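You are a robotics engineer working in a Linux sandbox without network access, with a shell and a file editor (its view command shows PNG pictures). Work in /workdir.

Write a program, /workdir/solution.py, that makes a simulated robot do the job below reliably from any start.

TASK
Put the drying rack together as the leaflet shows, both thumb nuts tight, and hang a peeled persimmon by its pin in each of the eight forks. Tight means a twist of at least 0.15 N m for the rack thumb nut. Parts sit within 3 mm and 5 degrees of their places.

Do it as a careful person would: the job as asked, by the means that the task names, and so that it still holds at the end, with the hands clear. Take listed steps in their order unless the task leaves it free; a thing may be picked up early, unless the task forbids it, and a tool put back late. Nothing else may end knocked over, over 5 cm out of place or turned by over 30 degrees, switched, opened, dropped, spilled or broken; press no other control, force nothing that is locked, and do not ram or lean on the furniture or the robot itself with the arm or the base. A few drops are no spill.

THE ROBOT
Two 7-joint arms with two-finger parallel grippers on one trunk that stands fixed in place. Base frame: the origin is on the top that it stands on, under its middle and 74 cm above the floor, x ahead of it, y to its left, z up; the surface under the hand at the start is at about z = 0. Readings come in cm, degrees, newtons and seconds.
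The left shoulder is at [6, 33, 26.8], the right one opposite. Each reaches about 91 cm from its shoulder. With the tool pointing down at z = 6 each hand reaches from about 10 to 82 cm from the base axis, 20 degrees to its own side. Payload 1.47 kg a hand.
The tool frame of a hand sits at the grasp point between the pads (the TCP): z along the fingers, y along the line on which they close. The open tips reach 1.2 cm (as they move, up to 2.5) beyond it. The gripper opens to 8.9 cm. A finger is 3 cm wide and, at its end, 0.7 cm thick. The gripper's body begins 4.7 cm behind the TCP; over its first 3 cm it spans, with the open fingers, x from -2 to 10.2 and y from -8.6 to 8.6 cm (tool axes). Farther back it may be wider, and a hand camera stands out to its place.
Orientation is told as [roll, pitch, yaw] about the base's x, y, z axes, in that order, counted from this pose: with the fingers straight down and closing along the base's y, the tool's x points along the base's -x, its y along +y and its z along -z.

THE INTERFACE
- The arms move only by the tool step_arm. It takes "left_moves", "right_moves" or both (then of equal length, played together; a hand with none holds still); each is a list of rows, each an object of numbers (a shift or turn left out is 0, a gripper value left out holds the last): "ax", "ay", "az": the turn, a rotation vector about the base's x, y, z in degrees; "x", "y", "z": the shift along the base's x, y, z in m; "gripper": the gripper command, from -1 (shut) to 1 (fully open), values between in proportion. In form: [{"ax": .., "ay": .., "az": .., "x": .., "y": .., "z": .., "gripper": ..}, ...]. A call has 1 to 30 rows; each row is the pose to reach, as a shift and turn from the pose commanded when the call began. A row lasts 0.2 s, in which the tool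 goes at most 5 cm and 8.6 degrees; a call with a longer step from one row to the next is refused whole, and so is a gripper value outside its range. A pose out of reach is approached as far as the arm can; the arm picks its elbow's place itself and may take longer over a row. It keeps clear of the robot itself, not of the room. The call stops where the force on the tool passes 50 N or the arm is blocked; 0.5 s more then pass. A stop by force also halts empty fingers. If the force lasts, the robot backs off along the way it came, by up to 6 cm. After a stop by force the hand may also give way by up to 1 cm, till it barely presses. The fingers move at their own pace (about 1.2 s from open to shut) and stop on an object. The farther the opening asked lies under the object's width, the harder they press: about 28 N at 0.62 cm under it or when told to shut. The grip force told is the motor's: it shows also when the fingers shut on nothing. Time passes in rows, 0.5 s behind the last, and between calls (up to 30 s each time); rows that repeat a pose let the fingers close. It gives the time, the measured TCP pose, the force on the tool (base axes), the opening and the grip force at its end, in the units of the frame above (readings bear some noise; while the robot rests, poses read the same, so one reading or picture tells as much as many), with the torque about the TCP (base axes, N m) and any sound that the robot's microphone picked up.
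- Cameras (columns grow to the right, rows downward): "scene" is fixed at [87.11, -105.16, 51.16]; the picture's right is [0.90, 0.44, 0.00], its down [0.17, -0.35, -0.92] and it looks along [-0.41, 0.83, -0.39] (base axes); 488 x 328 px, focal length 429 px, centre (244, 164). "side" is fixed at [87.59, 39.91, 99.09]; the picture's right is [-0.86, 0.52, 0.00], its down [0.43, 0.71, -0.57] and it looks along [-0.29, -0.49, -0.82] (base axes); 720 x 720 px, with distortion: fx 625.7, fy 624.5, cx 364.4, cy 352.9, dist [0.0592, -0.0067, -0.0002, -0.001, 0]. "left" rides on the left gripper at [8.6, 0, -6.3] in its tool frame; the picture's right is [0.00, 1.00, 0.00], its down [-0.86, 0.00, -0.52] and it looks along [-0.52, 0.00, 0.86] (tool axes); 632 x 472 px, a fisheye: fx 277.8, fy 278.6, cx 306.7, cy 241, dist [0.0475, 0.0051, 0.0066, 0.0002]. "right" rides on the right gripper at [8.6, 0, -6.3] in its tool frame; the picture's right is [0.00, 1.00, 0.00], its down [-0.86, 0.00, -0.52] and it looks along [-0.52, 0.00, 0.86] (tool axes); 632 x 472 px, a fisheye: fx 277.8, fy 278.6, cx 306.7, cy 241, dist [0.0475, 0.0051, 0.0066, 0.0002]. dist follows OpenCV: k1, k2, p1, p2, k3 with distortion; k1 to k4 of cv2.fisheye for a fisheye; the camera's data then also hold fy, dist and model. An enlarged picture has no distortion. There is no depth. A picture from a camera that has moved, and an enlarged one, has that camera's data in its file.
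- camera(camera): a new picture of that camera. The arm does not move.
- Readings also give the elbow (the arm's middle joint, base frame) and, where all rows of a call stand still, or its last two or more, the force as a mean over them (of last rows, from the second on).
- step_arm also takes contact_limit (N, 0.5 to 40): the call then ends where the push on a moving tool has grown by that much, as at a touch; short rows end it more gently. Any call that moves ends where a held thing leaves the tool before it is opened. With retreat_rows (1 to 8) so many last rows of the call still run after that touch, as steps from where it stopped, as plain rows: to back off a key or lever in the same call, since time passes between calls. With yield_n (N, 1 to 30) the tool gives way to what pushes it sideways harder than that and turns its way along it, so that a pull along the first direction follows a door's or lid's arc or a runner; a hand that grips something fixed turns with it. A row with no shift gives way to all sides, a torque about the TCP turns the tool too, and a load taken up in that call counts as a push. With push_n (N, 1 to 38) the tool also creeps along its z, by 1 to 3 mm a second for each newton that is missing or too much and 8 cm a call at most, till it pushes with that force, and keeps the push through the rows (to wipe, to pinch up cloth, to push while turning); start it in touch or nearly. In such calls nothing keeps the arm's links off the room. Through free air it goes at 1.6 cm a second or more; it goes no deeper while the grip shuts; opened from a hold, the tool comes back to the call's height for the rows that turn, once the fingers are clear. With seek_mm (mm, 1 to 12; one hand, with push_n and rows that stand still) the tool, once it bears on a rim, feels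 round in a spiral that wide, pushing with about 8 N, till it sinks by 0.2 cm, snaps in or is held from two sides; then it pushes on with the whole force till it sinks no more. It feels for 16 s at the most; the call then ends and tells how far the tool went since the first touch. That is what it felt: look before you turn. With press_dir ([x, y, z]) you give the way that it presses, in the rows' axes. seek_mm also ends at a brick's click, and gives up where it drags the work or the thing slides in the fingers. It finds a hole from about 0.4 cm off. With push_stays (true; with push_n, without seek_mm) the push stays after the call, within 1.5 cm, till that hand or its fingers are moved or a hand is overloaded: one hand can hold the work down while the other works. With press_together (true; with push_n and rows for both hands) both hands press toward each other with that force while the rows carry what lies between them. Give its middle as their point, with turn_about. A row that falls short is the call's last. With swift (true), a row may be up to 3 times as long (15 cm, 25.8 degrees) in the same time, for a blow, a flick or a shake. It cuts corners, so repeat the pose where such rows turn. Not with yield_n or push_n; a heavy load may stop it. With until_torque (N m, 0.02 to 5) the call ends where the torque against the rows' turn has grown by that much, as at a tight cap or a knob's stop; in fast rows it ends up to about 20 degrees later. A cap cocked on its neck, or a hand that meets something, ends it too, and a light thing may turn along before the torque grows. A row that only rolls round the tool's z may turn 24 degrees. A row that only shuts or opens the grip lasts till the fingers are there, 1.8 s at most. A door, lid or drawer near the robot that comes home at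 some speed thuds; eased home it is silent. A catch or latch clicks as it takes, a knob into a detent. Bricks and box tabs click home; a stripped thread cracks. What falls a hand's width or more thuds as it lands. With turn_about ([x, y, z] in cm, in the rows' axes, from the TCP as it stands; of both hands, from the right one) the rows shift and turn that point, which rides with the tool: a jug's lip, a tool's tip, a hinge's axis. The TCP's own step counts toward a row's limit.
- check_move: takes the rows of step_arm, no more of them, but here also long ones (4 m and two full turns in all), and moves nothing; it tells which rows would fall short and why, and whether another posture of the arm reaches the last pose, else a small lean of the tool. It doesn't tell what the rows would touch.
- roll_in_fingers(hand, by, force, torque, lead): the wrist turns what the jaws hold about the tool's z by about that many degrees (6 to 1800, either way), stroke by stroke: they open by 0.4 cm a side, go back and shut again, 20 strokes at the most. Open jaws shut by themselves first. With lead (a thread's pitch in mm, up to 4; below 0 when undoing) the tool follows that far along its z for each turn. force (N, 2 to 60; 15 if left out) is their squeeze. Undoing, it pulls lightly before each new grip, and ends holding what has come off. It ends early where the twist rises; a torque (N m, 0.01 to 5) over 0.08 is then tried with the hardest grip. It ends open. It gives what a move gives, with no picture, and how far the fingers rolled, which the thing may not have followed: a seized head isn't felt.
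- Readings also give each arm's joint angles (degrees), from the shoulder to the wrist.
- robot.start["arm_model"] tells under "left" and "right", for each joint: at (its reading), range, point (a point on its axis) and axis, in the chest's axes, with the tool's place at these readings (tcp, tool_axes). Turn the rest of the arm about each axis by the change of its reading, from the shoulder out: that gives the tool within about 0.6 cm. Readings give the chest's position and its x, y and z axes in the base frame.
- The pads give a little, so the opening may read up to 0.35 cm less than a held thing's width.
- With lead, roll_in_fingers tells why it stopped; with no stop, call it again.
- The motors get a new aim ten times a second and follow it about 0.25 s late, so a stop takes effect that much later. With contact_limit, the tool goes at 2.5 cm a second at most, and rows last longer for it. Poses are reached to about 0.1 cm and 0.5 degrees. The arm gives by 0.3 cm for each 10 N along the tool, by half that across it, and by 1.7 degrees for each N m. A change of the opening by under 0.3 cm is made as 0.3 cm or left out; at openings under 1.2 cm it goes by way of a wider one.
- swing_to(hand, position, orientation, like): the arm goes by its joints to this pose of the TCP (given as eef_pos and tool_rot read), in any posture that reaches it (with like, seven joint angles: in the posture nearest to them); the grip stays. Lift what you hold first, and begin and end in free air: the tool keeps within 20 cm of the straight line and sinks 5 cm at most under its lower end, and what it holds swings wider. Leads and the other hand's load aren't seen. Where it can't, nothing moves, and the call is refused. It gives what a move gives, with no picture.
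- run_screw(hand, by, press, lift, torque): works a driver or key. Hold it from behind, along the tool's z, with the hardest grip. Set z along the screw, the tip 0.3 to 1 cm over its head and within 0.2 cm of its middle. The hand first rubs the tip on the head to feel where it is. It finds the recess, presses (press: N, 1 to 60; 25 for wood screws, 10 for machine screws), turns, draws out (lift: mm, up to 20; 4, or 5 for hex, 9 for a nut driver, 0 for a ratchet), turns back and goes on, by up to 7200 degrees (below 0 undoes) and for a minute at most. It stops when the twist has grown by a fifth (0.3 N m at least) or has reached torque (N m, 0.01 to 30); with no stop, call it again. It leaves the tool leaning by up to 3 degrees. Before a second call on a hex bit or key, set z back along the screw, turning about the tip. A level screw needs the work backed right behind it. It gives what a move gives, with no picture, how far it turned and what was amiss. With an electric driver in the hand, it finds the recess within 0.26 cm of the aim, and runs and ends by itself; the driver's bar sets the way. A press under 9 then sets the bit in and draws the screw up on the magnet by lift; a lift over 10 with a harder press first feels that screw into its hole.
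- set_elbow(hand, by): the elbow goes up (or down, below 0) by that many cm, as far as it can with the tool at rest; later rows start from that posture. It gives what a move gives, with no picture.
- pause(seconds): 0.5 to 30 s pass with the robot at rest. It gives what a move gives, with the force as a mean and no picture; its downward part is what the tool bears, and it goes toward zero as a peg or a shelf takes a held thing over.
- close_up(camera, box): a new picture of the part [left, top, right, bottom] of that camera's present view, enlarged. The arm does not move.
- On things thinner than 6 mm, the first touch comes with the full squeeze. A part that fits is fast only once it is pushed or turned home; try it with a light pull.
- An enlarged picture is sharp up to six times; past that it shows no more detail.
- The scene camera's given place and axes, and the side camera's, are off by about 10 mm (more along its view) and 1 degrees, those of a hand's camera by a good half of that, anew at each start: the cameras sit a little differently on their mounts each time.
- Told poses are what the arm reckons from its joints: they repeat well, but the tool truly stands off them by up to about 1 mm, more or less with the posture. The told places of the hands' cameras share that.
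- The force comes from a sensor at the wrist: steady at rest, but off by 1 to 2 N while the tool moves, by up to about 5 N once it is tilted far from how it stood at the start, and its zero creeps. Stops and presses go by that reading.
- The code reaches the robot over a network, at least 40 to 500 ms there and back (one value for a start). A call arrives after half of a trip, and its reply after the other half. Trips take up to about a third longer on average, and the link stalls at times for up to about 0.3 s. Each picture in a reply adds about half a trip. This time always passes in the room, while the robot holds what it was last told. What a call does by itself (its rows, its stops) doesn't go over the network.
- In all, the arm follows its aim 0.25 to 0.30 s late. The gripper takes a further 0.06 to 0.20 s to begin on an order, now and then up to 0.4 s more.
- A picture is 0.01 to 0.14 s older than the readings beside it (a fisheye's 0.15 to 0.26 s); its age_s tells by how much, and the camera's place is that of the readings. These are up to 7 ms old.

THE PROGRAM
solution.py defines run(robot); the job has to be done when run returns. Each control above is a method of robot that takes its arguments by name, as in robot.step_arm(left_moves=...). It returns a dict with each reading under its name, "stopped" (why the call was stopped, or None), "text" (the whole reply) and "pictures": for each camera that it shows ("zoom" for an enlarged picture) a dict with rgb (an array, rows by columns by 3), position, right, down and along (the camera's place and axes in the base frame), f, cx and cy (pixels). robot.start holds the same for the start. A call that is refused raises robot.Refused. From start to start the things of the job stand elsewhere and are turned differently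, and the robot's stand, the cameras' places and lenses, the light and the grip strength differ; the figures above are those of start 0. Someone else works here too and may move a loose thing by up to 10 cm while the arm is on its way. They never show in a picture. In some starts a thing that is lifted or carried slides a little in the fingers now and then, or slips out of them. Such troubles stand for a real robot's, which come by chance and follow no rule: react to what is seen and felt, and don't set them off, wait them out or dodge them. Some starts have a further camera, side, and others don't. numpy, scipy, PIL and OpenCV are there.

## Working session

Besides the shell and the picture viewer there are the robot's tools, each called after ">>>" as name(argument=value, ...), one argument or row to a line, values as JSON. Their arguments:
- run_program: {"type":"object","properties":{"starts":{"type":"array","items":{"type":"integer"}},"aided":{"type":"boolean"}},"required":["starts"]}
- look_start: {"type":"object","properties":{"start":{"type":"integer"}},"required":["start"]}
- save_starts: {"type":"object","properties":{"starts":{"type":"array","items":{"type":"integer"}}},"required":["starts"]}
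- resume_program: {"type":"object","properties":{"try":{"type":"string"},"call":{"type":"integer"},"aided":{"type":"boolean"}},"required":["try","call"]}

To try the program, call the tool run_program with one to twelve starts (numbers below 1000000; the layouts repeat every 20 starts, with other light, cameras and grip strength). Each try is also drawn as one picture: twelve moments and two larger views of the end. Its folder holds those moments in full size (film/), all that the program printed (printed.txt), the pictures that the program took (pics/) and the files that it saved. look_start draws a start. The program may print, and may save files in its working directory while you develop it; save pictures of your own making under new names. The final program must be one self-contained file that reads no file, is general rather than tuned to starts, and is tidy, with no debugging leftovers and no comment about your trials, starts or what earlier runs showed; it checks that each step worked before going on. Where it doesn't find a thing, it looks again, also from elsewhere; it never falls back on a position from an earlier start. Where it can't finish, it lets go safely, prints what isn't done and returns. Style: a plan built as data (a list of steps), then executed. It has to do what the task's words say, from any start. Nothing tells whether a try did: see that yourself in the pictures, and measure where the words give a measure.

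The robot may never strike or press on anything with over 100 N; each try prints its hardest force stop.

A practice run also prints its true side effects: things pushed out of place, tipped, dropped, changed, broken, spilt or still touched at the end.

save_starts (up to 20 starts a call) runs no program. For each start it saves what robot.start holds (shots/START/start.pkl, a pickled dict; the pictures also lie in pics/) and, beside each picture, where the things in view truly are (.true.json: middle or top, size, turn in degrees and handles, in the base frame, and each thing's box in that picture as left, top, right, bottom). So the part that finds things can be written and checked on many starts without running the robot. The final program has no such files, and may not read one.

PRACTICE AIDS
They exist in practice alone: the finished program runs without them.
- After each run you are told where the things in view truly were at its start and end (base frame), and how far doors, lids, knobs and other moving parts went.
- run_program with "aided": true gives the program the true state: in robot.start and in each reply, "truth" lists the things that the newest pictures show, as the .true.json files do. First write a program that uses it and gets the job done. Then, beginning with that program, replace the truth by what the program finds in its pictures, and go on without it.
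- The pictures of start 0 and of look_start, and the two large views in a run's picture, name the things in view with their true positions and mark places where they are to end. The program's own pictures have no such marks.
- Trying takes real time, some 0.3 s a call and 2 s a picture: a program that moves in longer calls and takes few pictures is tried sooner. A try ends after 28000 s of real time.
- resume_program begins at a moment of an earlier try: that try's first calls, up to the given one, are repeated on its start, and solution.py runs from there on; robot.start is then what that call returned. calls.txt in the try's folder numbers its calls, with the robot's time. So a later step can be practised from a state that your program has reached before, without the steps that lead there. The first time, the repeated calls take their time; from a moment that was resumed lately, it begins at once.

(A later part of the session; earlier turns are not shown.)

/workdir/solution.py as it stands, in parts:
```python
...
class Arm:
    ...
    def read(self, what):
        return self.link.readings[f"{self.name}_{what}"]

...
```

>>> run_program(
  starts=[3010,3011,3012,3013,3014,3015,3016,3017,3018,3019],
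)

```text
start 3010: the program ran to its end; ended at 1329 s after 686 calls; force stops 0; side effects: none; picture: runs/058_start3010/film.png
truly, at the start (base frame, cm): drying rack base middle [54.6, -5.1, 2.4], turned 14.0 degrees; rack post middle [41.8, -41.8, 7.1], turned 86.0 degrees; rack post middle [42.4, -32.9, 7.1], turned 86.0 degrees; fork rail middle [52.5, 27.0, 2.3], turned -180.0 degrees; peeled persimmon middle [62.5, -47.0, 3.8], turned 86.0 degrees; peeled persimmon middle [63.0, -38.8, 3.8], turned 123.0 degrees; peeled persimmon middle [66.8, -29.3, 3.8], turned -156.0 degrees; peeled persimmon middle [53.5, -46.3, 3.8], turned -163.0 degrees; peeled persimmon middle [54.0, -38.2, 3.8], turned -126.0 degrees; peeled persimmon middle [54.6, -30.0, 3.8], turned -89.0 degrees; peeled persimmon middle [63.0, 15.0, 3.8], turned -48.0 degrees; peeled persimmon middle [54.5, 15.0, 3.8], turned -11.0 degrees; rack thumb nut middle [42.4, 13.8, 1.5], turned 30.0 degrees; rack thumb nut middle [28.2, 17.9, 1.0], turned -33.0 degrees; drying rack leaflet middle [24.0, -8.0, 13.3], turned 90.0 degrees; persimmon tray middle [53.0, -38.1, 1.3], turned 86.0 degrees
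truly, at the end (base frame, cm): drying rack base middle [54.6, -5.2, 2.4], turned 14.0 degrees; rack post middle [62.3, -3.2, 8.6], turned 102.0 degrees; rack post middle [46.9, -7.2, 8.6], turned 102.0 degrees; fork rail middle [54.5, -5.1, 13.3], turned -166.0 degrees; peeled persimmon middle [51.7, -10.5, 10.0], turned -145.0 degrees; peeled persimmon middle [59.6, -8.5, 10.0], turned -114.0 degrees; peeled persimmon middle [67.4, -6.5, 10.0], turned -56.0 degrees; peeled persimmon middle [44.0, -12.5, 10.0], turned -38.0 degrees; peeled persimmon middle [41.7, -3.7, 10.0], turned 157.0 degrees; peeled persimmon middle [49.6, -1.7, 10.0], turned -174.0 degrees; peeled persimmon middle [65.1, 2.3, 10.0], turned -105.0 degrees; peeled persimmon middle [57.3, 0.3, 10.0], turned -81.0 degrees; rack thumb nut middle [62.3, -3.2, 15.0], turned -84.0 degrees; rack thumb nut middle [46.9, -7.2, 15.0], turned -83.0 degrees; patchwork cloth middle [32.0, 48.3, 2.4], its own corners [[31.7, 49.5, 0.6], [35.0, 59.9, 0.6], [29.1, 44.7, 3.1], [35.2, 43.0, 1.4]], 15% lying open; flat bamboo basket middle [34.5, 49.5, 1.8], turned 90.0 degrees
the thumb nut at the first stud: the thumb nut has moved
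The rack is built and all eight persimmons hang in it.

start 3011: the program ran to its end; ended at 1091 s after 576 calls; force stops 0; side effects: none; picture: runs/058_start3011/film.png
truly, at the start (base frame, cm): drying rack base middle [49.6, -9.1, 2.4], turned 90.0 degrees; rack post middle [43.4, -43.1, 7.1], turned 91.0 degrees; rack post middle [43.3, -34.1, 7.1], turned 91.0 degrees; fork rail middle [52.4, 25.9, 2.3], turned -179.0 degrees; peeled persimmon middle [64.5, -46.4, 3.8], turned 91.0 degrees; peeled persimmon middle [64.4, -38.2, 3.8], turned 128.0 degrees; peeled persimmon middle [64.2, -30.0, 3.8], turned 165.0 degrees; peeled persimmon middle [55.5, -46.6, 3.8], turned -158.0 degrees; peeled persimmon middle [55.4, -38.4, 3.8], turned -121.0 degrees; peeled persimmon middle [55.2, -30.2, 3.8], turned -84.0 degrees; peeled persimmon middle [63.1, 14.1, 3.8], turned -47.0 degrees; peeled persimmon middle [54.6, 14.0, 3.8], turned -10.0 degrees; rack thumb nut middle [46.6, 9.5, 1.5], turned -20.0 degrees; rack thumb nut middle [42.4, 17.0, 1.5], turned 85.0 degrees; drying rack leaflet middle [24.9, 1.7, 13.3], turned 91.0 degrees; fork rail tray middle [52.5, 20.9, 0.8], turned 91.0 degrees
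truly, at the end (base frame, cm): drying rack base middle [49.6, -9.1, 2.4], turned 90.0 degrees; rack post middle [49.6, -17.1, 8.6], turned 87.0 degrees; rack post middle [49.6, -1.1, 8.6], turned 87.0 degrees; fork rail middle [49.5, -9.1, 13.3], turned 90.0 degrees; peeled persimmon middle [45.0, -5.2, 10.0], turned 88.0 degrees; peeled persimmon middle [54.2, -12.9, 10.0], turned 137.0 degrees; peeled persimmon middle [54.1, -5.0, 10.0], turned 166.0 degrees; peeled persimmon middle [45.0, -21.2, 10.0], turned -133.0 degrees; peeled persimmon middle [45.0, -13.3, 10.0], turned -120.0 degrees; peeled persimmon middle [54.2, -21.0, 10.0], turned -82.0 degrees; peeled persimmon middle [54.0, 3.0, 10.0], turned -22.0 degrees; peeled persimmon middle [44.9, 2.9, 10.0], turned 16.0 degrees; rack thumb nut middle [49.6, -1.1, 15.0], turned -101.0 degrees; rack thumb nut middle [49.6, -17.1, 15.0], turned -9.0 degrees; patchwork cloth middle [32.0, 48.3, 2.4], its own corners [[31.7, 49.5, 0.6], [35.0, 59.9, 0.6], [29.1, 44.7, 3.1], [35.2, 43.0, 1.4]], 15% lying open; flat bamboo basket middle [34.5, 49.5, 1.8], turned 90.0 degrees
The rack is built and all eight persimmons hang in it.

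start 3012: the program ran to its end; ended at 1234 s after 591 calls; force stops 0; side effects: none; picture: runs/058_start3012/film.png
truly, at the start (base frame, cm): drying rack base middle [52.0, -10.7, 2.4], turned 156.0 degrees; rack post middle [40.7, -42.9, 7.1], turned 91.0 degrees; rack post middle [40.6, -33.9, 7.1], turned 91.0 degrees; fork rail middle [52.5, 27.0, 2.3], turned -180.0 degrees; peeled persimmon middle [61.7, -46.4, 3.8], turned 91.0 degrees; peeled persimmon middle [63.9, -38.8, 3.8], turned 126.0 degrees; peeled persimmon middle [61.6, -30.0, 3.8], turned 165.0 degrees; peeled persimmon middle [46.4, -46.4, 3.8], turned 84.0 degrees; peeled persimmon middle [52.7, -38.3, 3.8], turned -121.0 degrees; peeled persimmon middle [52.6, -30.1, 3.8], turned -84.0 degrees; peeled persimmon middle [63.0, 15.0, 3.8], turned -48.0 degrees; peeled persimmon middle [54.5, 15.0, 3.8], turned -11.0 degrees; rack thumb nut middle [47.0, 12.2, 1.5], turned 159.0 degrees; rack thumb nut middle [36.4, 7.1, 1.0], turned -6.0 degrees; fork rail tray middle [52.5, 22.0, 0.8], turned 90.0 degrees; drying rack leaflet middle [24.0, -8.0, 13.3], turned 90.0 degrees
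truly, at the end (base frame, cm): drying rack base middle [52.0, -10.7, 2.4], turned 156.0 degrees; rack post middle [59.2, -14.0, 8.6], turned 63.0 degrees; rack post middle [44.7, -7.4, 8.6], turned 153.0 degrees; fork rail middle [52.0, -10.9, 13.3], turned 156.0 degrees; peeled persimmon middle [61.1, -19.9, 10.0], turned 171.0 degrees; peeled persimmon middle [64.8, -11.7, 10.0], turned 13.0 degrees; peeled persimmon middle [57.6, -8.3, 10.0], turned -129.0 degrees; peeled persimmon middle [39.3, -10.0, 10.0], turned 169.0 degrees; peeled persimmon middle [46.6, -13.3, 10.0], turned -51.0 degrees; peeled persimmon middle [53.9, -16.6, 10.0], turned -10.0 degrees; peeled persimmon middle [50.4, -5.0, 10.0], turned -141.0 degrees; peeled persimmon middle [42.9, -1.6, 10.0], turned -114.0 degrees; rack thumb nut middle [59.2, -14.0, 15.0], turned 61.0 degrees; rack thumb nut middle [44.7, -7.4, 15.0], turned 60.0 degrees; patchwork cloth middle [32.0, 48.3, 2.4], its own corners [[31.7, 49.5, 0.6], [35.0, 59.9, 0.6], [29.1, 44.7, 3.1], [35.2, 43.0, 1.4]], 15% lying open; flat bamboo basket middle [34.5, 49.5, 1.8], turned 90.0 degrees
the persimmon at fork 3: the persimmon has moved
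The rack is built and all eight persimmons hang in it.

start 3013: the program ran to its end; ended at 1341 s after 561 calls; force stops 0; side effects: none; picture: runs/058_start3013/film.png
truly, at the start (base frame, cm): drying rack base middle [52.8, -13.3, 2.4], turned 161.0 degrees; rack post middle [42.6, -47.9, 7.1], turned 92.0 degrees; rack post middle [42.2, -38.9, 7.1], turned 92.0 degrees; fork rail middle [52.8, 22.1, 2.3], turned 179.0 degrees; peeled persimmon middle [63.7, -50.9, 3.8], turned 92.0 degrees; peeled persimmon middle [63.4, -42.7, 3.8], turned 129.0 degrees; peeled persimmon middle [63.1, -34.5, 3.8], turned 166.0 degrees; peeled persimmon middle [55.8, -51.9, 3.8], turned -39.0 degrees; peeled persimmon middle [54.4, -43.0, 3.8], turned -120.0 degrees; peeled persimmon middle [54.1, -34.8, 3.8], turned -83.0 degrees; peeled persimmon middle [63.0, 9.9, 3.8], turned -49.0 degrees; peeled persimmon middle [54.5, 10.1, 3.8], turned -12.0 degrees; rack thumb nut middle [48.0, 6.1, 1.5], turned -165.0 degrees; rack thumb nut middle [28.8, 13.6, 1.0], turned -53.0 degrees; fork rail tray middle [52.7, 17.1, 0.8], turned 89.0 degrees; drying rack leaflet middle [23.7, -14.5, 13.3], turned 92.0 degrees
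truly, at the end (base frame, cm): drying rack base middle [52.8, -13.3, 2.4], turned 161.0 degrees; rack post middle [60.4, -15.8, 8.6], turned 69.0 degrees; rack post middle [45.3, -10.7, 8.6], turned 159.0 degrees; fork rail middle [52.8, -13.3, 13.3], turned 161.0 degrees; peeled persimmon middle [65.7, -12.9, 10.0], turned 10.0 degrees; peeled persimmon middle [62.8, -21.4, 10.0], turned -154.0 degrees; peeled persimmon middle [58.0, -10.3, 10.0], turned 67.0 degrees; peeled persimmon middle [40.0, -13.7, 10.0], turned 39.0 degrees; peeled persimmon middle [47.6, -16.2, 10.0], turned -24.0 degrees; peeled persimmon middle [55.1, -18.9, 10.0], turned -16.0 degrees; peeled persimmon middle [50.6, -7.7, 10.0], turned -129.0 degrees; peeled persimmon middle [43.0, -5.0, 10.0], turned 24.0 degrees; rack thumb nut middle [60.4, -15.8, 15.0], turned 150.0 degrees; rack thumb nut middle [45.3, -10.7, 15.0], turned -161.0 degrees; patchwork cloth middle [32.0, 43.3, 2.4], its own corners [[31.7, 44.5, 0.6], [35.0, 54.9, 0.6], [29.1, 39.7, 3.1], [35.2, 38.0, 1.4]], 15% lying open; flat bamboo basket middle [34.5, 44.5, 1.8], turned 90.0 degrees
The rack is built and all eight persimmons hang in it.

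start 3014: the program ran to its end; ended at 1244 s after 544 calls; force stops 0; side effects: none; picture: runs/058_start3014/film.png
truly, at the start (base frame, cm): drying rack base middle [54.6, -7.2, 2.4], turned 89.0 degrees; rack post middle [43.6, -43.9, 7.1], turned 93.0 degrees; rack post middle [43.1, -34.9, 7.1], turned 93.0 degrees; fork rail middle [52.5, 27.0, 2.3], turned -180.0 degrees; peeled persimmon middle [64.7, -46.4, 3.8], turned 93.0 degrees; peeled persimmon middle [64.3, -38.3, 3.8], turned 130.0 degrees; peeled persimmon middle [63.9, -30.1, 3.8], turned 167.0 degrees; peeled persimmon middle [55.8, -46.9, 3.8], turned -156.0 degrees; peeled persimmon middle [55.3, -38.7, 3.8], turned -119.0 degrees; peeled persimmon middle [54.9, -30.6, 3.8], turned -82.0 degrees; peeled persimmon middle [63.0, 15.0, 3.8], turned -48.0 degrees; peeled persimmon middle [54.5, 15.0, 3.8], turned -11.0 degrees; rack thumb nut middle [47.0, 15.0, 1.5], turned 90.0 degrees; rack thumb nut middle [32.1, 18.9, 1.0], turned -104.0 degrees; drying rack leaflet middle [23.9, -8.4, 13.3], turned 91.0 degrees; fork rail tray middle [52.5, 22.0, 0.8], turned 90.0 degrees
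truly, at the end (base frame, cm): drying rack base middle [54.6, -7.2, 2.4], turned 88.0 degrees; rack post middle [54.4, -15.2, 8.6], turned 86.0 degrees; rack post middle [54.8, 0.8, 8.6], turned 86.0 degrees; fork rail middle [54.6, -7.2, 13.3], turned 89.0 degrees; peeled persimmon middle [59.4, -3.1, 10.0], turned 110.0 degrees; peeled persimmon middle [59.0, -19.3, 10.0], turned 136.0 degrees; peeled persimmon middle [59.2, -11.3, 10.0], turned 168.0 degrees; peeled persimmon middle [49.9, -19.2, 10.0], turned -136.0 degrees; peeled persimmon middle [50.0, -11.0, 10.0], turned -111.0 degrees; peeled persimmon middle [50.2, -3.0, 10.0], turned -74.0 degrees; peeled persimmon middle [59.6, 4.6, 10.0], turned -28.0 degrees; peeled persimmon middle [50.3, 5.0, 10.0], turned 5.0 degrees; rack thumb nut middle [54.8, 0.8, 15.0], turned 78.0 degrees; rack thumb nut middle [54.4, -15.2, 15.0], turned 170.0 degrees; patchwork cloth middle [32.0, 48.3, 2.4], its own corners [[31.7, 49.5, 0.6], [35.0, 59.9, 0.6], [29.1, 44.7, 3.1], [35.2, 43.0, 1.4]], 15% lying open; flat bamboo basket middle [34.5, 49.5, 1.8], turned 90.0 degrees
The rack is built and all eight persimmons hang in it.

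start 3015: the program ran to its end; ended at 1022 s after 552 calls; force stops 0; side effects: none; picture: runs/058_start3015/film.png
truly, at the start (base frame, cm): drying rack base middle [54.0, -8.3, 2.4], turned 91.0 degrees; rack post middle [41.5, -42.5, 7.1], turned 90.0 degrees; rack post middle [41.5, -33.5, 7.1], turned 90.0 degrees; fork rail middle [52.5, 27.1, 2.3], turned -177.0 degrees; peeled persimmon middle [62.5, -46.2, 3.8], turned 90.0 degrees; peeled persimmon middle [65.7, -36.3, 3.8], turned 165.0 degrees; peeled persimmon middle [67.1, -21.7, 3.3], turned 102.0 degrees; peeled persimmon middle [53.5, -46.2, 3.8], turned -159.0 degrees; peeled persimmon middle [53.5, -38.0, 3.8], turned -122.0 degrees; peeled persimmon middle [53.5, -29.8, 3.8], turned -85.0 degrees; peeled persimmon middle [63.7, 15.7, 3.8], turned -45.0 degrees; peeled persimmon middle [55.2, 15.3, 3.8], turned -8.0 degrees; rack thumb nut middle [45.9, 10.8, 1.5], turned 96.0 degrees; rack thumb nut middle [40.5, 10.5, 1.5], turned 116.0 degrees; drying rack leaflet middle [24.0, -8.0, 13.3], turned 90.0 degrees; persimmon tray middle [52.5, -38.0, 1.3], turned 90.0 degrees
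truly, at the end (base frame, cm): drying rack base middle [54.0, -8.3, 2.4], turned 90.0 degrees; rack post middle [54.1, -16.3, 8.6], turned 89.0 degrees; rack post middle [53.9, -0.3, 8.6], turned 88.0 degrees; fork rail middle [54.0, -8.3, 13.3], turned 91.0 degrees; peeled persimmon middle [58.8, -20.3, 10.0], turned 100.0 degrees; peeled persimmon middle [58.7, -12.3, 10.0], turned 166.0 degrees; peeled persimmon middle [58.5, -4.3, 10.0], turned 76.0 degrees; peeled persimmon middle [49.7, -20.4, 10.0], turned -137.0 degrees; peeled persimmon middle [49.5, -12.4, 10.0], turned -128.0 degrees; peeled persimmon middle [49.4, -4.4, 10.0], turned -81.0 degrees; peeled persimmon middle [58.3, 3.6, 10.0], turned -46.0 degrees; peeled persimmon middle [49.2, 3.4, 10.0], turned -1.0 degrees; rack thumb nut middle [53.9, -0.3, 15.0], turned 31.0 degrees; rack thumb nut middle [54.1, -16.3, 15.0], turned 35.0 degrees; patchwork cloth middle [32.0, 48.3, 2.4], its own corners [[31.7, 49.5, 0.6], [35.0, 59.9, 0.6], [29.1, 44.7, 3.1], [35.2, 43.0, 1.4]], 15% lying open; flat bamboo basket middle [34.5, 49.5, 1.8], turned 90.0 degrees
The rack is built and all eight persimmons hang in it.

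start 3016: the program ran to its end; ended at 1059 s after 567 calls; force stops 0; side effects: none; picture: runs/058_start3016/film.png
truly, at the start (base frame, cm): drying rack base middle [54.8, -7.0, 2.4], turned 87.0 degrees; rack post middle [41.5, -42.5, 7.1], turned 90.0 degrees; rack post middle [41.5, -33.5, 7.1], turned 90.0 degrees; fork rail middle [52.5, 27.0, 2.3], turned -180.0 degrees; peeled persimmon middle [62.5, -46.2, 3.8], turned 90.0 degrees; peeled persimmon middle [62.5, -38.0, 3.8], turned 127.0 degrees; peeled persimmon middle [68.5, -21.3, 3.3], turned -50.0 degrees; peeled persimmon middle [53.5, -46.2, 3.8], turned -159.0 degrees; peeled persimmon middle [53.5, -38.0, 3.8], turned -122.0 degrees; peeled persimmon middle [53.5, -29.8, 3.8], turned -85.0 degrees; peeled persimmon middle [63.0, 15.0, 3.8], turned -48.0 degrees; peeled persimmon middle [54.5, 15.0, 3.8], turned -11.0 degrees; rack thumb nut middle [47.0, 15.0, 1.5], turned 90.0 degrees; rack thumb nut middle [26.4, 18.1, 1.0], turned -111.0 degrees; drying rack leaflet middle [23.8, -7.2, 13.3], turned 90.0 degrees; persimmon tray middle [52.5, -38.0, 1.3], turned 90.0 degrees
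truly, at the end (base frame, cm): drying rack base middle [54.8, -7.0, 2.4], turned 87.0 degrees; rack post middle [54.4, -15.0, 8.6], turned 84.0 degrees; rack post middle [55.2, 1.0, 8.6], turned 84.0 degrees; fork rail middle [54.7, -7.0, 13.3], turned 87.0 degrees; peeled persimmon middle [58.7, -19.2, 10.0], turned 103.0 degrees; peeled persimmon middle [59.1, -11.2, 10.0], turned 117.0 degrees; peeled persimmon middle [59.5, -3.3, 10.0], turned -64.0 degrees; peeled persimmon middle [49.6, -18.9, 10.0], turned -146.0 degrees; peeled persimmon middle [50.0, -10.8, 10.0], turned -108.0 degrees; peeled persimmon middle [50.4, -2.8, 10.0], turned -76.0 degrees; peeled persimmon middle [59.9, 4.7, 10.0], turned -48.0 degrees; peeled persimmon middle [50.8, 5.2, 10.0], turned 7.0 degrees; rack thumb nut middle [55.2, 1.0, 15.0], turned 74.0 degrees; rack thumb nut middle [54.4, -15.0, 15.0], turned -56.0 degrees; patchwork cloth middle [32.0, 48.3, 2.4], its own corners [[31.7, 49.5, 0.6], [35.0, 59.9, 0.6], [29.1, 44.7, 3.1], [35.2, 43.0, 1.4]], 15% lying open; flat bamboo basket middle [34.5, 49.5, 1.8], turned 90.0 degrees
The rack is built and all eight persimmons hang in it.

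start 3017: the program ran to its end; ended at 1415 s after 687 calls; force stops 0; side effects: none; picture: runs/058_start3017/film.png
truly, at the start (base frame, cm): drying rack base middle [52.6, -19.2, 2.4], turned -4.0 degrees; rack post middle [41.9, -51.8, 7.1], turned 88.0 degrees; rack post middle [42.3, -42.8, 7.1], turned 88.0 degrees; fork rail middle [51.8, 17.8, 2.3], turned -179.0 degrees; peeled persimmon middle [62.7, -56.4, 3.8], turned 88.0 degrees; peeled persimmon middle [63.1, -48.2, 3.8], turned 125.0 degrees; peeled persimmon middle [63.4, -40.0, 3.8], turned 162.0 degrees; peeled persimmon middle [47.5, -56.1, 3.8], turned 83.0 degrees; peeled persimmon middle [54.1, -47.8, 3.8], turned -124.0 degrees; peeled persimmon middle [54.4, -39.6, 3.8], turned -87.0 degrees; peeled persimmon middle [62.4, 5.9, 3.8], turned -47.0 degrees; peeled persimmon middle [53.9, 5.8, 3.8], turned -10.0 degrees; rack thumb nut middle [46.3, 7.9, 1.5], turned 162.0 degrees; rack thumb nut middle [40.8, -3.6, 1.3], turned -177.0 degrees; fork rail tray middle [51.8, 12.8, 0.8], turned 91.0 degrees; persimmon tray middle [53.1, -47.8, 1.3], turned 88.0 degrees
truly, at the end (base frame, cm): drying rack base middle [52.6, -19.1, 2.4], turned -4.0 degrees; rack post middle [60.6, -19.7, 8.6], turned 84.0 degrees; rack post middle [44.6, -18.6, 8.6], turned 83.0 degrees; fork rail middle [52.6, -19.1, 13.3], turned 177.0 degrees; peeled persimmon middle [56.8, -14.8, 10.0], turned 11.0 degrees; peeled persimmon middle [64.8, -15.2, 10.0], turned 42.0 degrees; peeled persimmon middle [64.4, -24.3, 10.0], turned -116.0 degrees; peeled persimmon middle [40.3, -22.9, 10.0], turned -165.0 degrees; peeled persimmon middle [48.3, -23.4, 10.0], turned -38.0 degrees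; peeled persimmon middle [56.3, -23.9, 10.0], turned 15.0 degrees; peeled persimmon middle [48.7, -14.3, 10.0], turned -107.0 degrees; peeled persimmon middle [40.9, -13.9, 10.0], turned -139.0 degrees; rack thumb nut middle [60.6, -19.7, 15.0], turned 123.0 degrees; rack thumb nut middle [44.6, -18.6, 15.0], turned -108.0 degrees; patchwork cloth middle [32.0, 38.3, 2.4], its own corners [[31.7, 39.5, 0.6], [35.0, 49.9, 0.6], [29.1, 34.7, 3.1], [35.2, 33.0, 1.4]], 15% lying open; flat bamboo basket middle [34.5, 39.5, 1.8], turned 90.0 degrees
The rack is built and all eight persimmons hang in it.

start 3018: the program ran to its end; ended at 1294 s after 611 calls; force stops 0; side effects: none; picture: runs/058_start3018/film.png
truly, at the start (base frame, cm): drying rack base middle [53.8, -6.1, 2.4], turned 21.0 degrees; rack post middle [41.8, -42.2, 7.1], turned 88.0 degrees; rack post middle [42.2, -33.2, 7.1], turned 88.0 degrees; fork rail middle [58.5, 27.0, 2.3], turned 176.0 degrees; peeled persimmon middle [62.7, -46.7, 3.8], turned 88.0 degrees; peeled persimmon middle [64.5, -39.0, 3.8], turned 63.0 degrees; peeled persimmon middle [63.3, -30.3, 3.8], turned 162.0 degrees; peeled persimmon middle [53.7, -46.4, 3.8], turned -161.0 degrees; peeled persimmon middle [54.0, -38.2, 3.8], turned -124.0 degrees; peeled persimmon middle [54.3, -30.0, 3.8], turned -87.0 degrees; peeled persimmon middle [63.0, 15.2, 3.8], turned -49.0 degrees; peeled persimmon middle [54.5, 15.3, 3.8], turned -12.0 degrees; rack thumb nut middle [45.7, 14.8, 1.5], turned -38.0 degrees; rack thumb nut middle [38.8, 14.6, 1.5], turned 110.0 degrees; drying rack leaflet middle [23.3, -8.9, 13.3], turned 92.0 degrees; fork rail tray middle [52.6, 22.3, 0.8], turned 89.0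 degrees
truly, at the end (base frame, cm): drying rack base middle [53.8, -6.1, 2.4], turned 21.0 degrees; rack post middle [61.3, -3.3, 8.6], turned 108.0 degrees; rack post middle [46.4, -8.9, 8.6], turned 109.0 degrees; fork rail middle [53.8, -6.1, 13.3], turned -159.0 degrees; peeled persimmon middle [51.7, -11.8, 10.0], turned -150.0 degrees; peeled persimmon middle [66.6, -6.1, 10.0], turned -167.0 degrees; peeled persimmon middle [59.3, -8.9, 10.0], turned -83.0 degrees; peeled persimmon middle [41.1, -6.2, 10.0], turned 150.0 degrees; peeled persimmon middle [44.3, -14.5, 10.0], turned -22.0 degrees; peeled persimmon middle [48.4, -3.3, 10.0], turned -157.0 degrees; peeled persimmon middle [63.4, 2.5, 10.0], turned -107.0 degrees; peeled persimmon middle [55.8, -0.4, 10.0], turned -54.0 degrees; rack thumb nut middle [61.3, -3.3, 15.0], turned -76.0 degrees; rack thumb nut middle [46.4, -8.9, 15.0], turned 57.0 degrees; patchwork cloth middle [32.1, 48.3, 2.4], its own corners [[31.8, 49.5, 0.6], [35.0, 59.9, 0.6], [29.1, 44.6, 3.1], [35.2, 43.0, 1.4]], 15% lying open; flat bamboo basket middle [34.5, 49.5, 1.8], turned 90.0 degrees
the persimmon at fork 1: the right hand was stopped: stopped in row 5 (right hand): the held thing left the tool; the commanded pose is now the measured one
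the persimmon at fork 6: the right hand was stopped: stopped in row 12 (right hand): the held thing left the tool; the commanded pose is now the measured one
The rack is built and all eight persimmons hang in it.

start 3019: the program ran to its end; ended at 1164 s after 560 calls; force stops 0; side effects: none; picture: runs/058_start3019/film.png
truly, at the start (base frame, cm): drying rack base middle [55.5, -8.3, 2.4], turned -80.0 degrees; rack post middle [43.2, -43.6, 7.1], turned 92.0 degrees; rack post middle [42.8, -34.6, 7.1], turned 92.0 degrees; fork rail middle [52.9, 27.5, 2.3], turned -178.0 degrees; peeled persimmon middle [64.3, -46.5, 3.8], turned 92.0 degrees; peeled persimmon middle [64.0, -38.3, 3.8], turned 129.0 degrees; peeled persimmon middle [63.7, -30.1, 3.8], turned 166.0 degrees; peeled persimmon middle [55.3, -46.8, 3.8], turned -157.0 degrees; peeled persimmon middle [55.0, -38.6, 3.8], turned -120.0 degrees; peeled persimmon middle [54.7, -30.4, 3.8], turned -83.0 degrees; peeled persimmon middle [63.7, 15.8, 3.8], turned -46.0 degrees; peeled persimmon middle [55.2, 15.6, 3.8], turned -9.0 degrees; rack thumb nut middle [48.2, 11.7, 1.5], turned 120.0 degrees; rack thumb nut middle [34.1, 22.0, 1.0], turned 118.0 degrees; drying rack leaflet middle [24.3, -11.7, 13.3], turned 90.0 degrees; fork rail tray middle [53.0, 22.5, 0.8], turned 92.0 degrees
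truly, at the end (base frame, cm): drying rack base middle [55.6, -8.3, 2.4], turned -80.0 degrees; rack post middle [57.0, -16.2, 8.6], turned 98.0 degrees; rack post middle [54.2, -0.4, 8.6], turned 97.0 degrees; fork rail middle [55.6, -8.3, 13.3], turned 100.0 degrees; peeled persimmon middle [62.2, -19.4, 10.0], turned 121.0 degrees; peeled persimmon middle [60.9, -11.5, 10.0], turned 156.0 degrees; peeled persimmon middle [59.5, -3.6, 10.0], turned 170.0 degrees; peeled persimmon middle [53.2, -20.9, 10.0], turned -131.0 degrees; peeled persimmon middle [51.9, -13.0, 10.0], turned -96.0 degrees; peeled persimmon middle [50.4, -5.0, 10.0], turned -35.0 degrees; peeled persimmon middle [58.1, 4.4, 10.0], turned -24.0 degrees; peeled persimmon middle [49.1, 2.7, 10.0], turned 21.0 degrees; rack thumb nut middle [54.2, -0.4, 15.0], turned 47.0 degrees; rack thumb nut middle [57.0, -16.2, 15.0], turned 94.0 degrees; patchwork cloth middle [32.0, 48.3, 2.4], its own corners [[31.7, 49.5, 0.6], [35.0, 59.9, 0.6], [29.1, 44.7, 3.1], [35.2, 43.0, 1.4]], 15% lying open; flat bamboo basket middle [34.5, 49.5, 1.8], turned 90.0 degrees
the persimmon at fork 6: the persimmon has moved
The rack is built and all eight persimmons hang in it.
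```

```bash
cd /workdir && cat src/00_head.py src/60_planning.py && sed -n 243,272p src/70_job.py
```

```text
"""Builds the persimmon drying rack and hangs eight persimmons in it.

Lengths are in cm and angles in degrees, in the robot's base frame unless said otherwise.
"""

import collections
import copy
import functools
import heapq
import itertools
import math
from dataclasses import dataclass, field

import cv2
import numpy as np
from scipy.optimize import linear_sum_assignment
from scipy.spatial import ConvexHull, cKDTree
from scipy.spatial.transform import Rotation

# ------------------------------------------------------------------ planning

EMPTY_HAND_HEIGHT = 23.0
CLEAR_MARGIN, BRUSHING_MARGIN, TIGHT_ROOM = 0.55, -0.45, 1.5


@dataclass(eq=False)
class Grasp:
    """An arm's way to take a thing: the grip, the opening to come with, and how far off to start."""

    arm: Arm
    thing: Thing
    grip: Grip
    opening: float
    standoff: float
    cost: float

    @property
    def tool(self):
        return self.grip.tool(self.thing.pose)


@dataclass
class Hold:
    """A part in a hand: the grip it was taken with, its pose in the tool frame, and where it lay."""

    arm: Arm
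    kind: Kind
    grip: Grip
    pose: Pose
    origin: Pose

    def tool(self, pose):
        """The tool pose that brings the part to that pose."""
        return pose @ self.pose.inverse()

    @property
    def now(self):
        return self.arm.pose @ self.pose


def clears_floor(pose, opening, floor):
    over = gaps(np.zeros((0, 3)), pose, hand_boxes(opening), floor)[1]
    return over[:2].min() > 0.1 and over[2:].min() > 0.5


def clearance(arm, pose, opening, cloud, floor=0.0):
    """How far the hand and forearm keep from the cloud; the finger ends, which are placed best, need less."""
    if not clears_floor(pose, opening, floor):
        return -1.0
    beside, forearm = gaps(cloud, pose, hand_boxes(opening))[0], arm.forearm(pose)
    arm_gap = min(np.linalg.norm(cloud[::3, None] - forearm, axis=2).min(initial=99.0), forearm[:, 2].min()) - ARM_RADIUS
    return min(beside[:2].min() + 0.4, beside[2:].min(), arm_gap)


def way_up(arm, pose, room):
    """The pose, or one near it, from which the hand rises past what hangs over it; and whether that way is free.

    room(pose) tells how far the hand keeps from things. A way no tighter than the pose itself counts as free.
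    """
    ways = [-pose.R[:, 2], *(bearing(yaw) for yaw in range(0, 360, 45))]
    here = room(pose) - 0.1
    most, best = -np.inf, pose
    for distance, way in [(0.0, UP), *itertools.product((3.0, 6.0, 9.0, 12.0), ways)]:
        out, least = pose.shifted(distance * way), min(here, 1.2)
        if distance and not arm.reaches(out, 0.3):
            continue
        steps = [pose.shifted(d * way) for d in np.arange(1.5, distance + 0.1, 1.5)]
        for step in steps + [out.shifted(z * UP) for z in range(2, 17, 2)]:
            least = min(least, room(step)) if least > most else least
        if least > most and (not distance or pose is not arm.aim or arm.could_go(out)):
            most, best = least, out
        if most >= min(here, 1.2):
            break
    return best, most >= min(here, 0.5)


def strain(arm, pose):
    """A cost for poses near the ends of the arm's range, for those that lean far, and for a wrist near the trunk."""
    lean = math.degrees(math.acos(min(1.0, -pose.R[2, 2])))
    near_trunk = max(0.0, min(WRIST_AHEAD, pose.p[0]) - backed(pose, WRIST_BACK).p[0])
    return ((abs(arm.twist(pose)) / TWIST_LIMIT) ** 2 + 0.1 * max(0.0, 5.0 - arm.spare_reach(pose))
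            + (lean / 55.0) ** 3 + 0.4 * near_trunk)


def attitudes(kind, held):
    """The ways of resting, with their costs, in which a part held that way can be set on a bare floor."""
    for landing, cost in kind.landings:
        for roll in range(0, 360, max(kind.period, 30)) if landing.tilt > 1.0 else [0]:
            rest = landing @ level(0, 0, 0, roll)
            tool = rest @ held.inverse()
            if tool.R[2, 2] < -0.45 and abs(tool.R[2, 1]) < 0.3 and clears_floor(tool.shifted(0.1 * UP), 4.5, 0.0):
                yield rest, cost


def odd_grips(thing, floor):
    """Grips from all sides on a part as it lies; those cost less with which it can be stood up."""
    for handle in thing.kind.handles:
        across = thing.pose.R @ handle.across
        if abs(across[2]) > 0.75:
            continue
        for lean, side, shift, depth in itertools.product(range(-75, 76, 15), (1, -1), (0.0, -0.75, 0.75), handle.depths):
            along = turn(lean * across) @ unit(across[2] * across - UP)
            axes = np.stack([np.cross(side * across, along), side * across, along], 1)
            tips = Pose(thing.pose.at(handle.point) + axes @ [shift, 0.0, depth], axes)
            sunk = floor + 0.22 - tips.p[2] + 1.5 * abs(axes[2, 0]) + (handle.width / 2 + 1.3) * abs(across[2])
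            if sunk < 0.2:
                grip = Grip(handle, thing.pose.inverse() @ tips.shifted(max(sunk, 0.0) * UP))
                rests = attitudes(thing.kind, grip.tool(Pose()).inverse())
                rest, cost = (Pose(), 0.0) if handle.swings else next(rests, (thing.pose, 15.0))
                grip.cost = handle.cost + 0.5 * abs(shift) + handle.depths[0] - depth + 2.0 * abs(across[2]) + cost
                grip.rest_tilt = rest.tilt
                yield grip


def grasps(scene, arm, thing, grips, margin=CLEAR_MARGIN):
    """The grasps with which the arm can come at the thing freely, best first."""
    floor, own = scene.floor(thing.middle), thing.cloud
    cloud = scene.cloud(thing, floor + 0.25)
    queue, order = [], itertools.count()
    for grip in grips:
        pose = grip.tool(thing.pose)
        if pose.R[2, 2] < -0.24 and arm.reaches(pose):
            misses = sum(norm(pose.p - other.p) < 1.5 and (np.abs(np.diag(pose.R.T @ other.R)) > 0.95).all()
                         for other in scene.missed)
            cost = grip.cost + 1.5 * misses ** 2 + strain(arm, pose)
            standoff = 1.2 + max(0.0, tip_reach(grip.width) - pose.local(own)[:, 2].min())
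            for spare, extra in ((2.0, 0.0), (1.0, 0.6)):
                grasp = Grasp(arm, thing, grip, grip.width + spare, standoff, cost + extra)
                heapq.heappush(queue, (grasp.cost, next(order), grasp, False))

    def room(grasp):
        pose, least = grasp.tool, 1.5
        if not arm.reaches(backed(pose, grasp.standoff)) or gaps(own, pose, hand_boxes(grasp.grip.width + 0.5))[0].min() < 0.12:
            return -1.0
        for share, opening in ((0.0, grasp.opening), (0.0, grasp.grip.width), (0.5, grasp.opening), (1.0, grasp.opening)):
            if least > margin:
                least = min(least, clearance(arm, backed(pose, share * grasp.standoff), opening, cloud, floor))
        crowd, start = np.vstack([cloud, own]), backed(pose, grasp.standoff)
        free = least > margin and way_up(arm, start, lambda step: clearance(arm, step, grasp.opening, crowd))[1]
        return least if free else -1.0

    while queue:
        _, _, grasp, checked = heapq.heappop(queue)
        if checked:
            yield grasp
        elif (free := room(grasp)) > margin:
            grasp.cost += 2.0 * (1.5 - free) + 10.0 * max(0.0, CLEAR_MARGIN - free)
            heapq.heappush(queue, (grasp.cost, next(order), grasp, True))


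def vantage(scene, arm, shape, pose, but, height, earlier=()):
    """A tool pose, that high over a thing or higher, with a free view of it from another side than the earlier views."""
    points = pose.at(shape.cloud[::5])
    middle, cloud, screens = points.mean(0), scene.cloud(None, 3.0), scene.screens(pose.p, but)
    options = []
    for rise, twist, aside in itertools.product((0.0, 4.0, 8.0, 14.0), range(-120, 121, 40), (0.0, 6.0, 12.0)):
        over = arm.posed([*middle[:2], points[:, 2].max() + height + rise], twist)
        tool = arm.posed(arm.within_reach(over.at([aside, 0.0, 0.0])), twist)
        sight = unit((tool @ arm.mount).p - middle)
        alike = sum(max(0.0, 1.0 - norm(between(sight, unit(view.eye.p - middle))) / 50.0) for view in earlier)
        options.append((0.1 * (rise + aside) + 0.3 * strain(arm, tool) + 3.0 * alike, tool))
    best = (np.inf, None)
    for cost, tool in sorted(options, key=lambda option: option[0]):
        if cost < best[0] and clearance(arm, tool, FULL_OPENING, cloud) > 2.5:
            shown = arm.outlook(tool).behind(screens + [(hand_screen(FULL_OPENING), tool)]).clear(points).mean()
            best = min(best, (cost + 4.0 * (1.0 - shown), tool), key=lambda option: option[0])
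    if best[1] is None:
        raise Trouble("there is no room to look from")
    return best[1]


def way_to(scene, arm, goal, hold=None):
    """Legs that lead out and up, across, and down and in to the goal, each as whether it is tight and its poses.

    A part is carried low, and not along the table's edge.
    """
    cloud = scene.cloud(None, 1.6)
    tree = cKDTree(cloud)

    def room(pose, floor):
        hand = clearance(arm, pose, arm.opening, cloud)
        if not hold:
            return hand
        part = (pose @ hold.pose).at(hold.kind.shape.cloud)
        return min(hand, tree.query(part, distance_upper_bound=3.0)[0].min() + 0.6, part[:, 2].min() - floor + 0.8)

    def raised(pose, z):
        high = arm.eased(Pose([*pose.p[:2], max(z, pose.p[2])], pose.R), 20.0)
        while arm.spare_reach(high) < 0.7:
            high = high.shifted(0.5 * unit((arm.shoulder - high.p) * [1, 1, 0]))
        return high

    (start, _), (end, free) = (way_up(arm, pose, lambda pose: room(pose, -9.0)) for pose in (arm.aim, goal))
    if not free:
        raise Trouble(f"there is no free way down for the {arm.name} hand")
    corners = [scene.base.at([21.0 * x, 13.0 * y, 0.0]) for x, y in ((1, 1), (1, -1), (-1, -1), (-1, 1))]
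    detours = [[]] + ([[corners[(i + k * turn_) % 4] for k in range(count)] for i in range(4)
                       for count, turn_ in ((1, 1), (2, 1), (2, -1))] if hold else [])
    lowest = max(start.p[2], end.p[2]) if hold else max(min(start.p[2], end.p[2]), EMPTY_HAND_HEIGHT)
    brink = max((tray.at(TRAY.points)[:, 0].max() for tray in scene.trays), default=AREA[1]) - 4.0
    options = []
    for rise, detour in itertools.product(np.arange(0.0, 30.0, 1.5), detours):
        points = [start.p, *detour, end.p]
        length = sum(norm((b - a)[:2]) for a, b in zip(points, points[1:]))
        options.append((length + 12.0 * rise + 10.0 * sum(max(0.0, p[0] - brink) for p in detour), lowest + rise, detour))
    for _, z, detour in sorted(options, key=lambda option: option[0]):
        first, last = raised(start, z), raised(end, z)
        across = arm.route(first, last, by=[arm.within_reach([*p[:2], z], 1.0) for p in detour])
        if all(arm.reaches(pose, 0.3) and room(pose, FRUIT_HEIGHT + TRAY_FLOOR) > 2.0 for pose in across[::-1]):
            legs = arm.way(arm.aim, start, first, stride=2.5), across, arm.way(last, end, goal, stride=2.5)
            return [(min(clearance(arm, pose, arm.opening, cloud) for pose in leg) < TIGHT_ROOM, leg) for leg in legs if leg]
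    raise Trouble(f"there is no free way for the {arm.name} hand")


def free_spots(scene, taken):
    """Level spots in and between the trays, with costs for lying far from an arm, near the edge or by tall things."""
    outline = ConvexHull(np.vstack([pose.at(shape.cloud)[:, :2] for shape, pose in scene.solids() if shape in (TRAY, BASE)]))
    grid = np.array(list(itertools.product(np.arange(*AREA[:2], 1.5), np.arange(*AREA[2:], 1.5))))
    depth, room = -(grid @ outline.equations[:, :2].T + outline.equations[:, 2]).max(1), taken.query(grid)[0]
    tall = np.vstack([scene.cloud(None, 8.0), scene.base.at([0.0, 0.0, RAIL_SEAT])])
    cramped = np.maximum(0.0, 8.5 - cKDTree(tall[:, :2]).query(grid)[0])
    spots = []
    for i in np.argsort(cramped - room):
        if depth[i] > 2.0 and room[i] > 2.5 and all(norm(grid[i] - other[:2]) > 3.0 for other, _ in spots):
            far = max(norm(grid[i] - shoulder[:2]) for shoulder in SHOULDERS.values())
            cost = 0.2 * max(0.0, far - 66.0) + 0.3 * max(0.0, 7.0 - depth[i]) + 1.5 * cramped[i]
            cost += 2.0 * sum(norm(grid[i] - spot[:2]) < 5.0 for spot in scene.tried_spots)
            spots.append((vec(*grid[i], scene.floor(vec(*grid[i], 0.0))), cost))
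    return spots[:40]


def landings(scene, arm, kind, held, start):
    """Poses on free spots at which a part held that way can be set down, best first; the rail's is on its bearers.

    A leaning tool is best pointed away from the shoulder, and the top of a lying part toward it.
    """
    if kind is RAILS and norm(start.at(held.p) - scene.bearers.p) > 1.0:
        yield from (pose for pose in (scene.bearers, scene.bearers @ level(0, 0, 0, 180)) if arm.reaches(pose @ held.inverse()))
    taken = cKDTree(scene.cloud(None, TRAY_FLOOR + 0.1)[:, :2])
    spots, options = free_spots(scene, taken), []
    for (rest, rest_cost), (spot, spot_cost), yaw in itertools.product(attitudes(kind, held), spots, range(0, 360, 30)):
        pose = level(*spot, yaw) @ rest
        tool = pose @ held.inverse()
        if arm.reaches(tool, 2.0) and (gap := taken.query(pose.at(kind.shape.cloud[::6])[:, :2])[0].min()) > 1.2:
            awkward = (2.0 * pose.R[:, 2] * (rest.tilt > 60.0) - tool.R[:, 2]) @ unit((spot - arm.shoulder) * [1, 1, 0])
            cost = rest_cost + spot_cost + strain(arm, tool) + awkward + 0.03 * norm(spot - start.p) - 0.4 * min(gap, 5.0)
            options.append((cost, pose, tool))
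    for _, pose, tool in sorted(options, key=lambda option: option[0]):
        floor = scene.floor(pose.p)
        cloud = scene.cloud(None, floor + 0.25)

        def room(step):
            return clearance(arm, step.shifted(0.15 * UP), 4.5, cloud, floor)

        if min(room(tool), room(backed(tool, 5.0))) > 1.0 and way_up(arm, backed(tool, 3.0), room)[1]:
            yield pose


def leads_on(scene, arms, thing):
    """Whether the thing can be taken as it lies: from above if it stands, else so that it can be set down more upright."""
    grips = thing.kind.top_grips
    if thing.pose.tilt > 20.5:
        grips = [grip for grip in odd_grips(thing, scene.floor(thing.middle)) if grip.rest_tilt < thing.pose.tilt - 15.0]
    return any(next(grasps(scene, arm, thing, grips), None) for arm in arms)


def seats(scene, arm, place, held):
    """The ways, in the base's frame, in which the arm can seat a part held that way, best first."""
    cloud, options = scene.cloud(None, 3.0), []
    for tool_yaw in place.kind.tool_yaws:
        yaw = Pose(R=tool_axes(tool_yaw) @ held.R).yaw
        seat = level(*place.seat, place.kind.squared(yaw))
        halfway, outside = (scene.base @ seat.shifted(share * place.approach) @ held.inverse() for share in (0.5, 1.0))
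        tool = arm.eased(outside, 2.0 * place.lean)
        if arm.reaches(tool) and arm.reaches(arm.eased(halfway, place.lean)) and clearance(arm, tool, 4.0, cloud) > 1.0:
            facing = tool.R[:, 0] @ scene.base.R @ unit(place.approach)
            options.append((strain(arm, tool) + 0.4 * facing, seat))
    return [seat for _, seat in sorted(options, key=lambda option: option[0])]


def effort(scene, arm, thing, place):
    """A cost for bringing the thing to the place with that arm."""
    there = scene.base.at(place.seat + place.approach)
    lift = place.kind.top_grips[0].tool(Pose()).p
    at_thing, at_place = (arm.spare_reach(arm.posed(p + lift)) for p in (thing.pose.p + 5.0 * UP, there))
    return (norm((thing.middle - there)[:2]) + 4.0 * max(0.0, 6.0 - min(at_thing, at_place))
            + 1000.0 * (at_thing < 0.8) + 200.0 * (at_place < 0.8) + 100.0 * max(0.0, 0.25 - thing.merit) / 0.25)


        self.let_go()
        self.scene.tried_spots.append(pose.p)
        self.scene.loose.append(Thing(hold.kind, pose, [level(*pose.p[:2], self.scene.floor(pose.p))]))

    def direct_grasp(self, thing, place):
        """A grasp from above after which the arm can seat the thing in the place, or None."""
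        if thing.kind is place.kind and thing.pose.tilt < (20.0 if thing.kind is FRUITS else 60.0):
            for arm in sorted(self.arms, key=lambda arm: effort(self.scene, arm, thing, place)):
                for grasp in grasps(self.scene, arm, thing, thing.kind.top_grips):
                    if seats(self.scene, arm, place, grasp.grip.tool(Pose()).inverse()):
                        return grasp

    def odd_grasp(self, thing, margin):
        """A grasp from any side after which the thing can be set down elsewhere, as upright as may be; or None."""
        grips = list(odd_grips(thing, self.scene.floor(thing.middle)))
        options = [list(itertools.islice(grasps(self.scene, arm, thing, grips, margin), 16)) for arm in self.arms]
        second_best = None
        for grasp in (grasp for some in sorted(filter(None, options), key=lambda some: some[0].cost) for grasp in some):
            arm, grip = grasp.arm, grasp.grip
            self.switch_to(arm)
            if arm.could_go(backed(grasp.tool, grasp.standoff), grasp.tool):
                pose = Pose() if grip.handle.swings else self.landing(arm, thing.kind, grip.tool(Pose()).inverse(), grasp.tool)
                if pose and pose.tilt < grip.rest_tilt + 16.0 and (not second_best or pose.tilt < thing.pose.tilt - 15.0):
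                    return grasp
                second_best = second_best or pose and grasp
        return second_best

    def fetch(self, place):
        """Takes a part for the place, after standing it up, handing it on or clearing round it where that has to be."""
        blocked = []
```

```bash
cd /workdir && python3 - <<'E'
s=open('/tmp/m57.py').read()
tail=s[s.index('for k,'):]
D='''import numpy as np
D={
3010:((54.6,-5.2,14),[(62.3,-3.2,102),(46.9,-7.2,102)],(54.5,-5.1,-166),[(51.7,-10.5),(59.6,-8.5),(67.4,-6.5),(44,-12.5),(41.7,-3.7),(49.6,-1.7),(65.1,2.3),(57.3,.3)]),
3011:((49.6,-9.1,90),[(49.6,-17.1,87),(49.6,-1.1,87)],(49.5,-9.1,90),[(45,-5.2),(54.2,-12.9),(54.1,-5),(45,-21.2),(45,-13.3),(54.2,-21),(54,3),(44.9,2.9)]),
3012:((52,-10.7,156),[(59.2,-14,63),(44.7,-7.4,153)],(52,-10.9,156),[(61.1,-19.9),(64.8,-11.7),(57.6,-8.3),(39.3,-10),(46.6,-13.3),(53.9,-16.6),(50.4,-5),(42.9,-1.6)]),
3013:((52.8,-13.3,161),[(60.4,-15.8,69),(45.3,-10.7,159)],(52.8,-13.3,161),[(65.7,-12.9),(62.8,-21.4),(58,-10.3),(40,-13.7),(47.6,-16.2),(55.1,-18.9),(50.6,-7.7),(43,-5)]),
3014:((54.6,-7.2,88),[(54.4,-15.2,86),(54.8,.8,86)],(54.6,-7.2,89),[(59.4,-3.1),(59,-19.3),(59.2,-11.3),(49.9,-19.2),(50,-11),(50.2,-3),(59.6,4.6),(50.3,5)]),
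3015:((54,-8.3,90),[(54.1,-16.3,89),(53.9,-.3,88)],(54,-8.3,91),[(58.8,-20.3),(58.7,-12.3),(58.5,-4.3),(49.7,-20.4),(49.5,-12.4),(49.4,-4.4),(58.3,3.6),(49.2,3.4)]),
3016:((54.8,-7,87),[(54.4,-15,84),(55.2,1,84)],(54.7,-7,87),[(58.7,-19.2),(59.1,-11.2),(59.5,-3.3),(49.6,-18.9),(50,-10.8),(50.4,-2.8),(59.9,4.7),(50.8,5.2)]),
3017:((52.6,-19.1,-4),[(60.6,-19.7,84),(44.6,-18.6,83)],(52.6,-19.1,177),[(56.8,-14.8),(64.8,-15.2),(64.4,-24.3),(40.3,-22.9),(48.3,-23.4),(56.3,-23.9),(48.7,-14.3),(40.9,-13.9)]),
3018:((53.8,-6.1,21),[(61.3,-3.3,108),(46.4,-8.9,109)],(53.8,-6.1,-159),[(51.7,-11.8),(66.6,-6.1),(59.3,-8.9),(41.1,-6.2),(44.3,-14.5),(48.4,-3.3),(63.4,2.5),(55.8,-.4)]),
3019:((55.6,-8.3,-80),[(57,-16.2,98),(54.2,-.4,97)],(55.6,-8.3,100),[(62.2,-19.4),(60.9,-11.5),(59.5,-3.6),(53.2,-20.9),(51.9,-13),(50.4,-5),(58.1,4.4),(49.1,2.7)]),
}
'''
exec(D+tail)
E
cmp solution.py runs/058_start3018/solution.py && echo same; grep -n "#" solution.py | grep -v "^[0-9]*:# ---\|^[0-9]*:    # --" ; grep -n -i "trial\|earlier run\|start [0-9]\|debug\|TODO\|truth\|pickle\|imwrite\|time.sleep" solution.py; grep -n "print(" solution.py
```

```text
3010 post [0.09 0.09] [-2, -2] rail 0.14 0 fruit |y| [4.46 4.64] dx 0.18 8
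3011 post [0. 0.] [-3, -3] rail 0.1 0 fruit |y| [4.5 4.7] dx 0.2 8
3012 post [0.12 0.05] [-3, -3] rail 0.2 0 fruit |y| [4.34 4.79] dx 0.14 8
3013 post [0.11 0.06] [-2, -2] rail 0.0 0 fruit |y| [4.4  4.66] dx 0.1 8
3014 post [0.08 0.08] [-2, -2] rail 0.0 1 fruit |y| [4.47 4.79] dx 0.18 8
3015 post [0.1 0.1] [-1, -2] rail 0.0 1 fruit |y| [4.51 4.63] dx 0.22 8
3016 post [0.02 0.02] [-3, -3] rail 0.1 0 fruit |y| [4.47 4.63] dx 0.15 8
3017 post [0.05 0.06] [-2, -3] rail 0.0 1 fruit |y| [4.44 4.6 ] dx 0.15 8
3018 post [0.07 0.1 ] [-3, -2] rail 0.0 0 fruit |y| [4.44 4.6 ] dx 0.13 8
3019 post [0.02 0.02] [-2, -3] rail 0.0 0 fruit |y| [4.46 4.67] dx 0.15 8
same
972:            trial = middles + steps[:, :3], axes @ turn(np.degrees(1.5 * steps[:, 3:] / levers))
973:            rated = rate(*trial)
975:            middles[better], axes[better], scores[better] = trial[0][better], trial[1][better], rated[better]
2420:            print(f"{step.text}: {trouble}")
2434:        print(f"Not done: the {kind.name} at {', '.join(place.name for place in group)}.")
2436:        print("The rack is built and all eight persimmons hang in it.")
```

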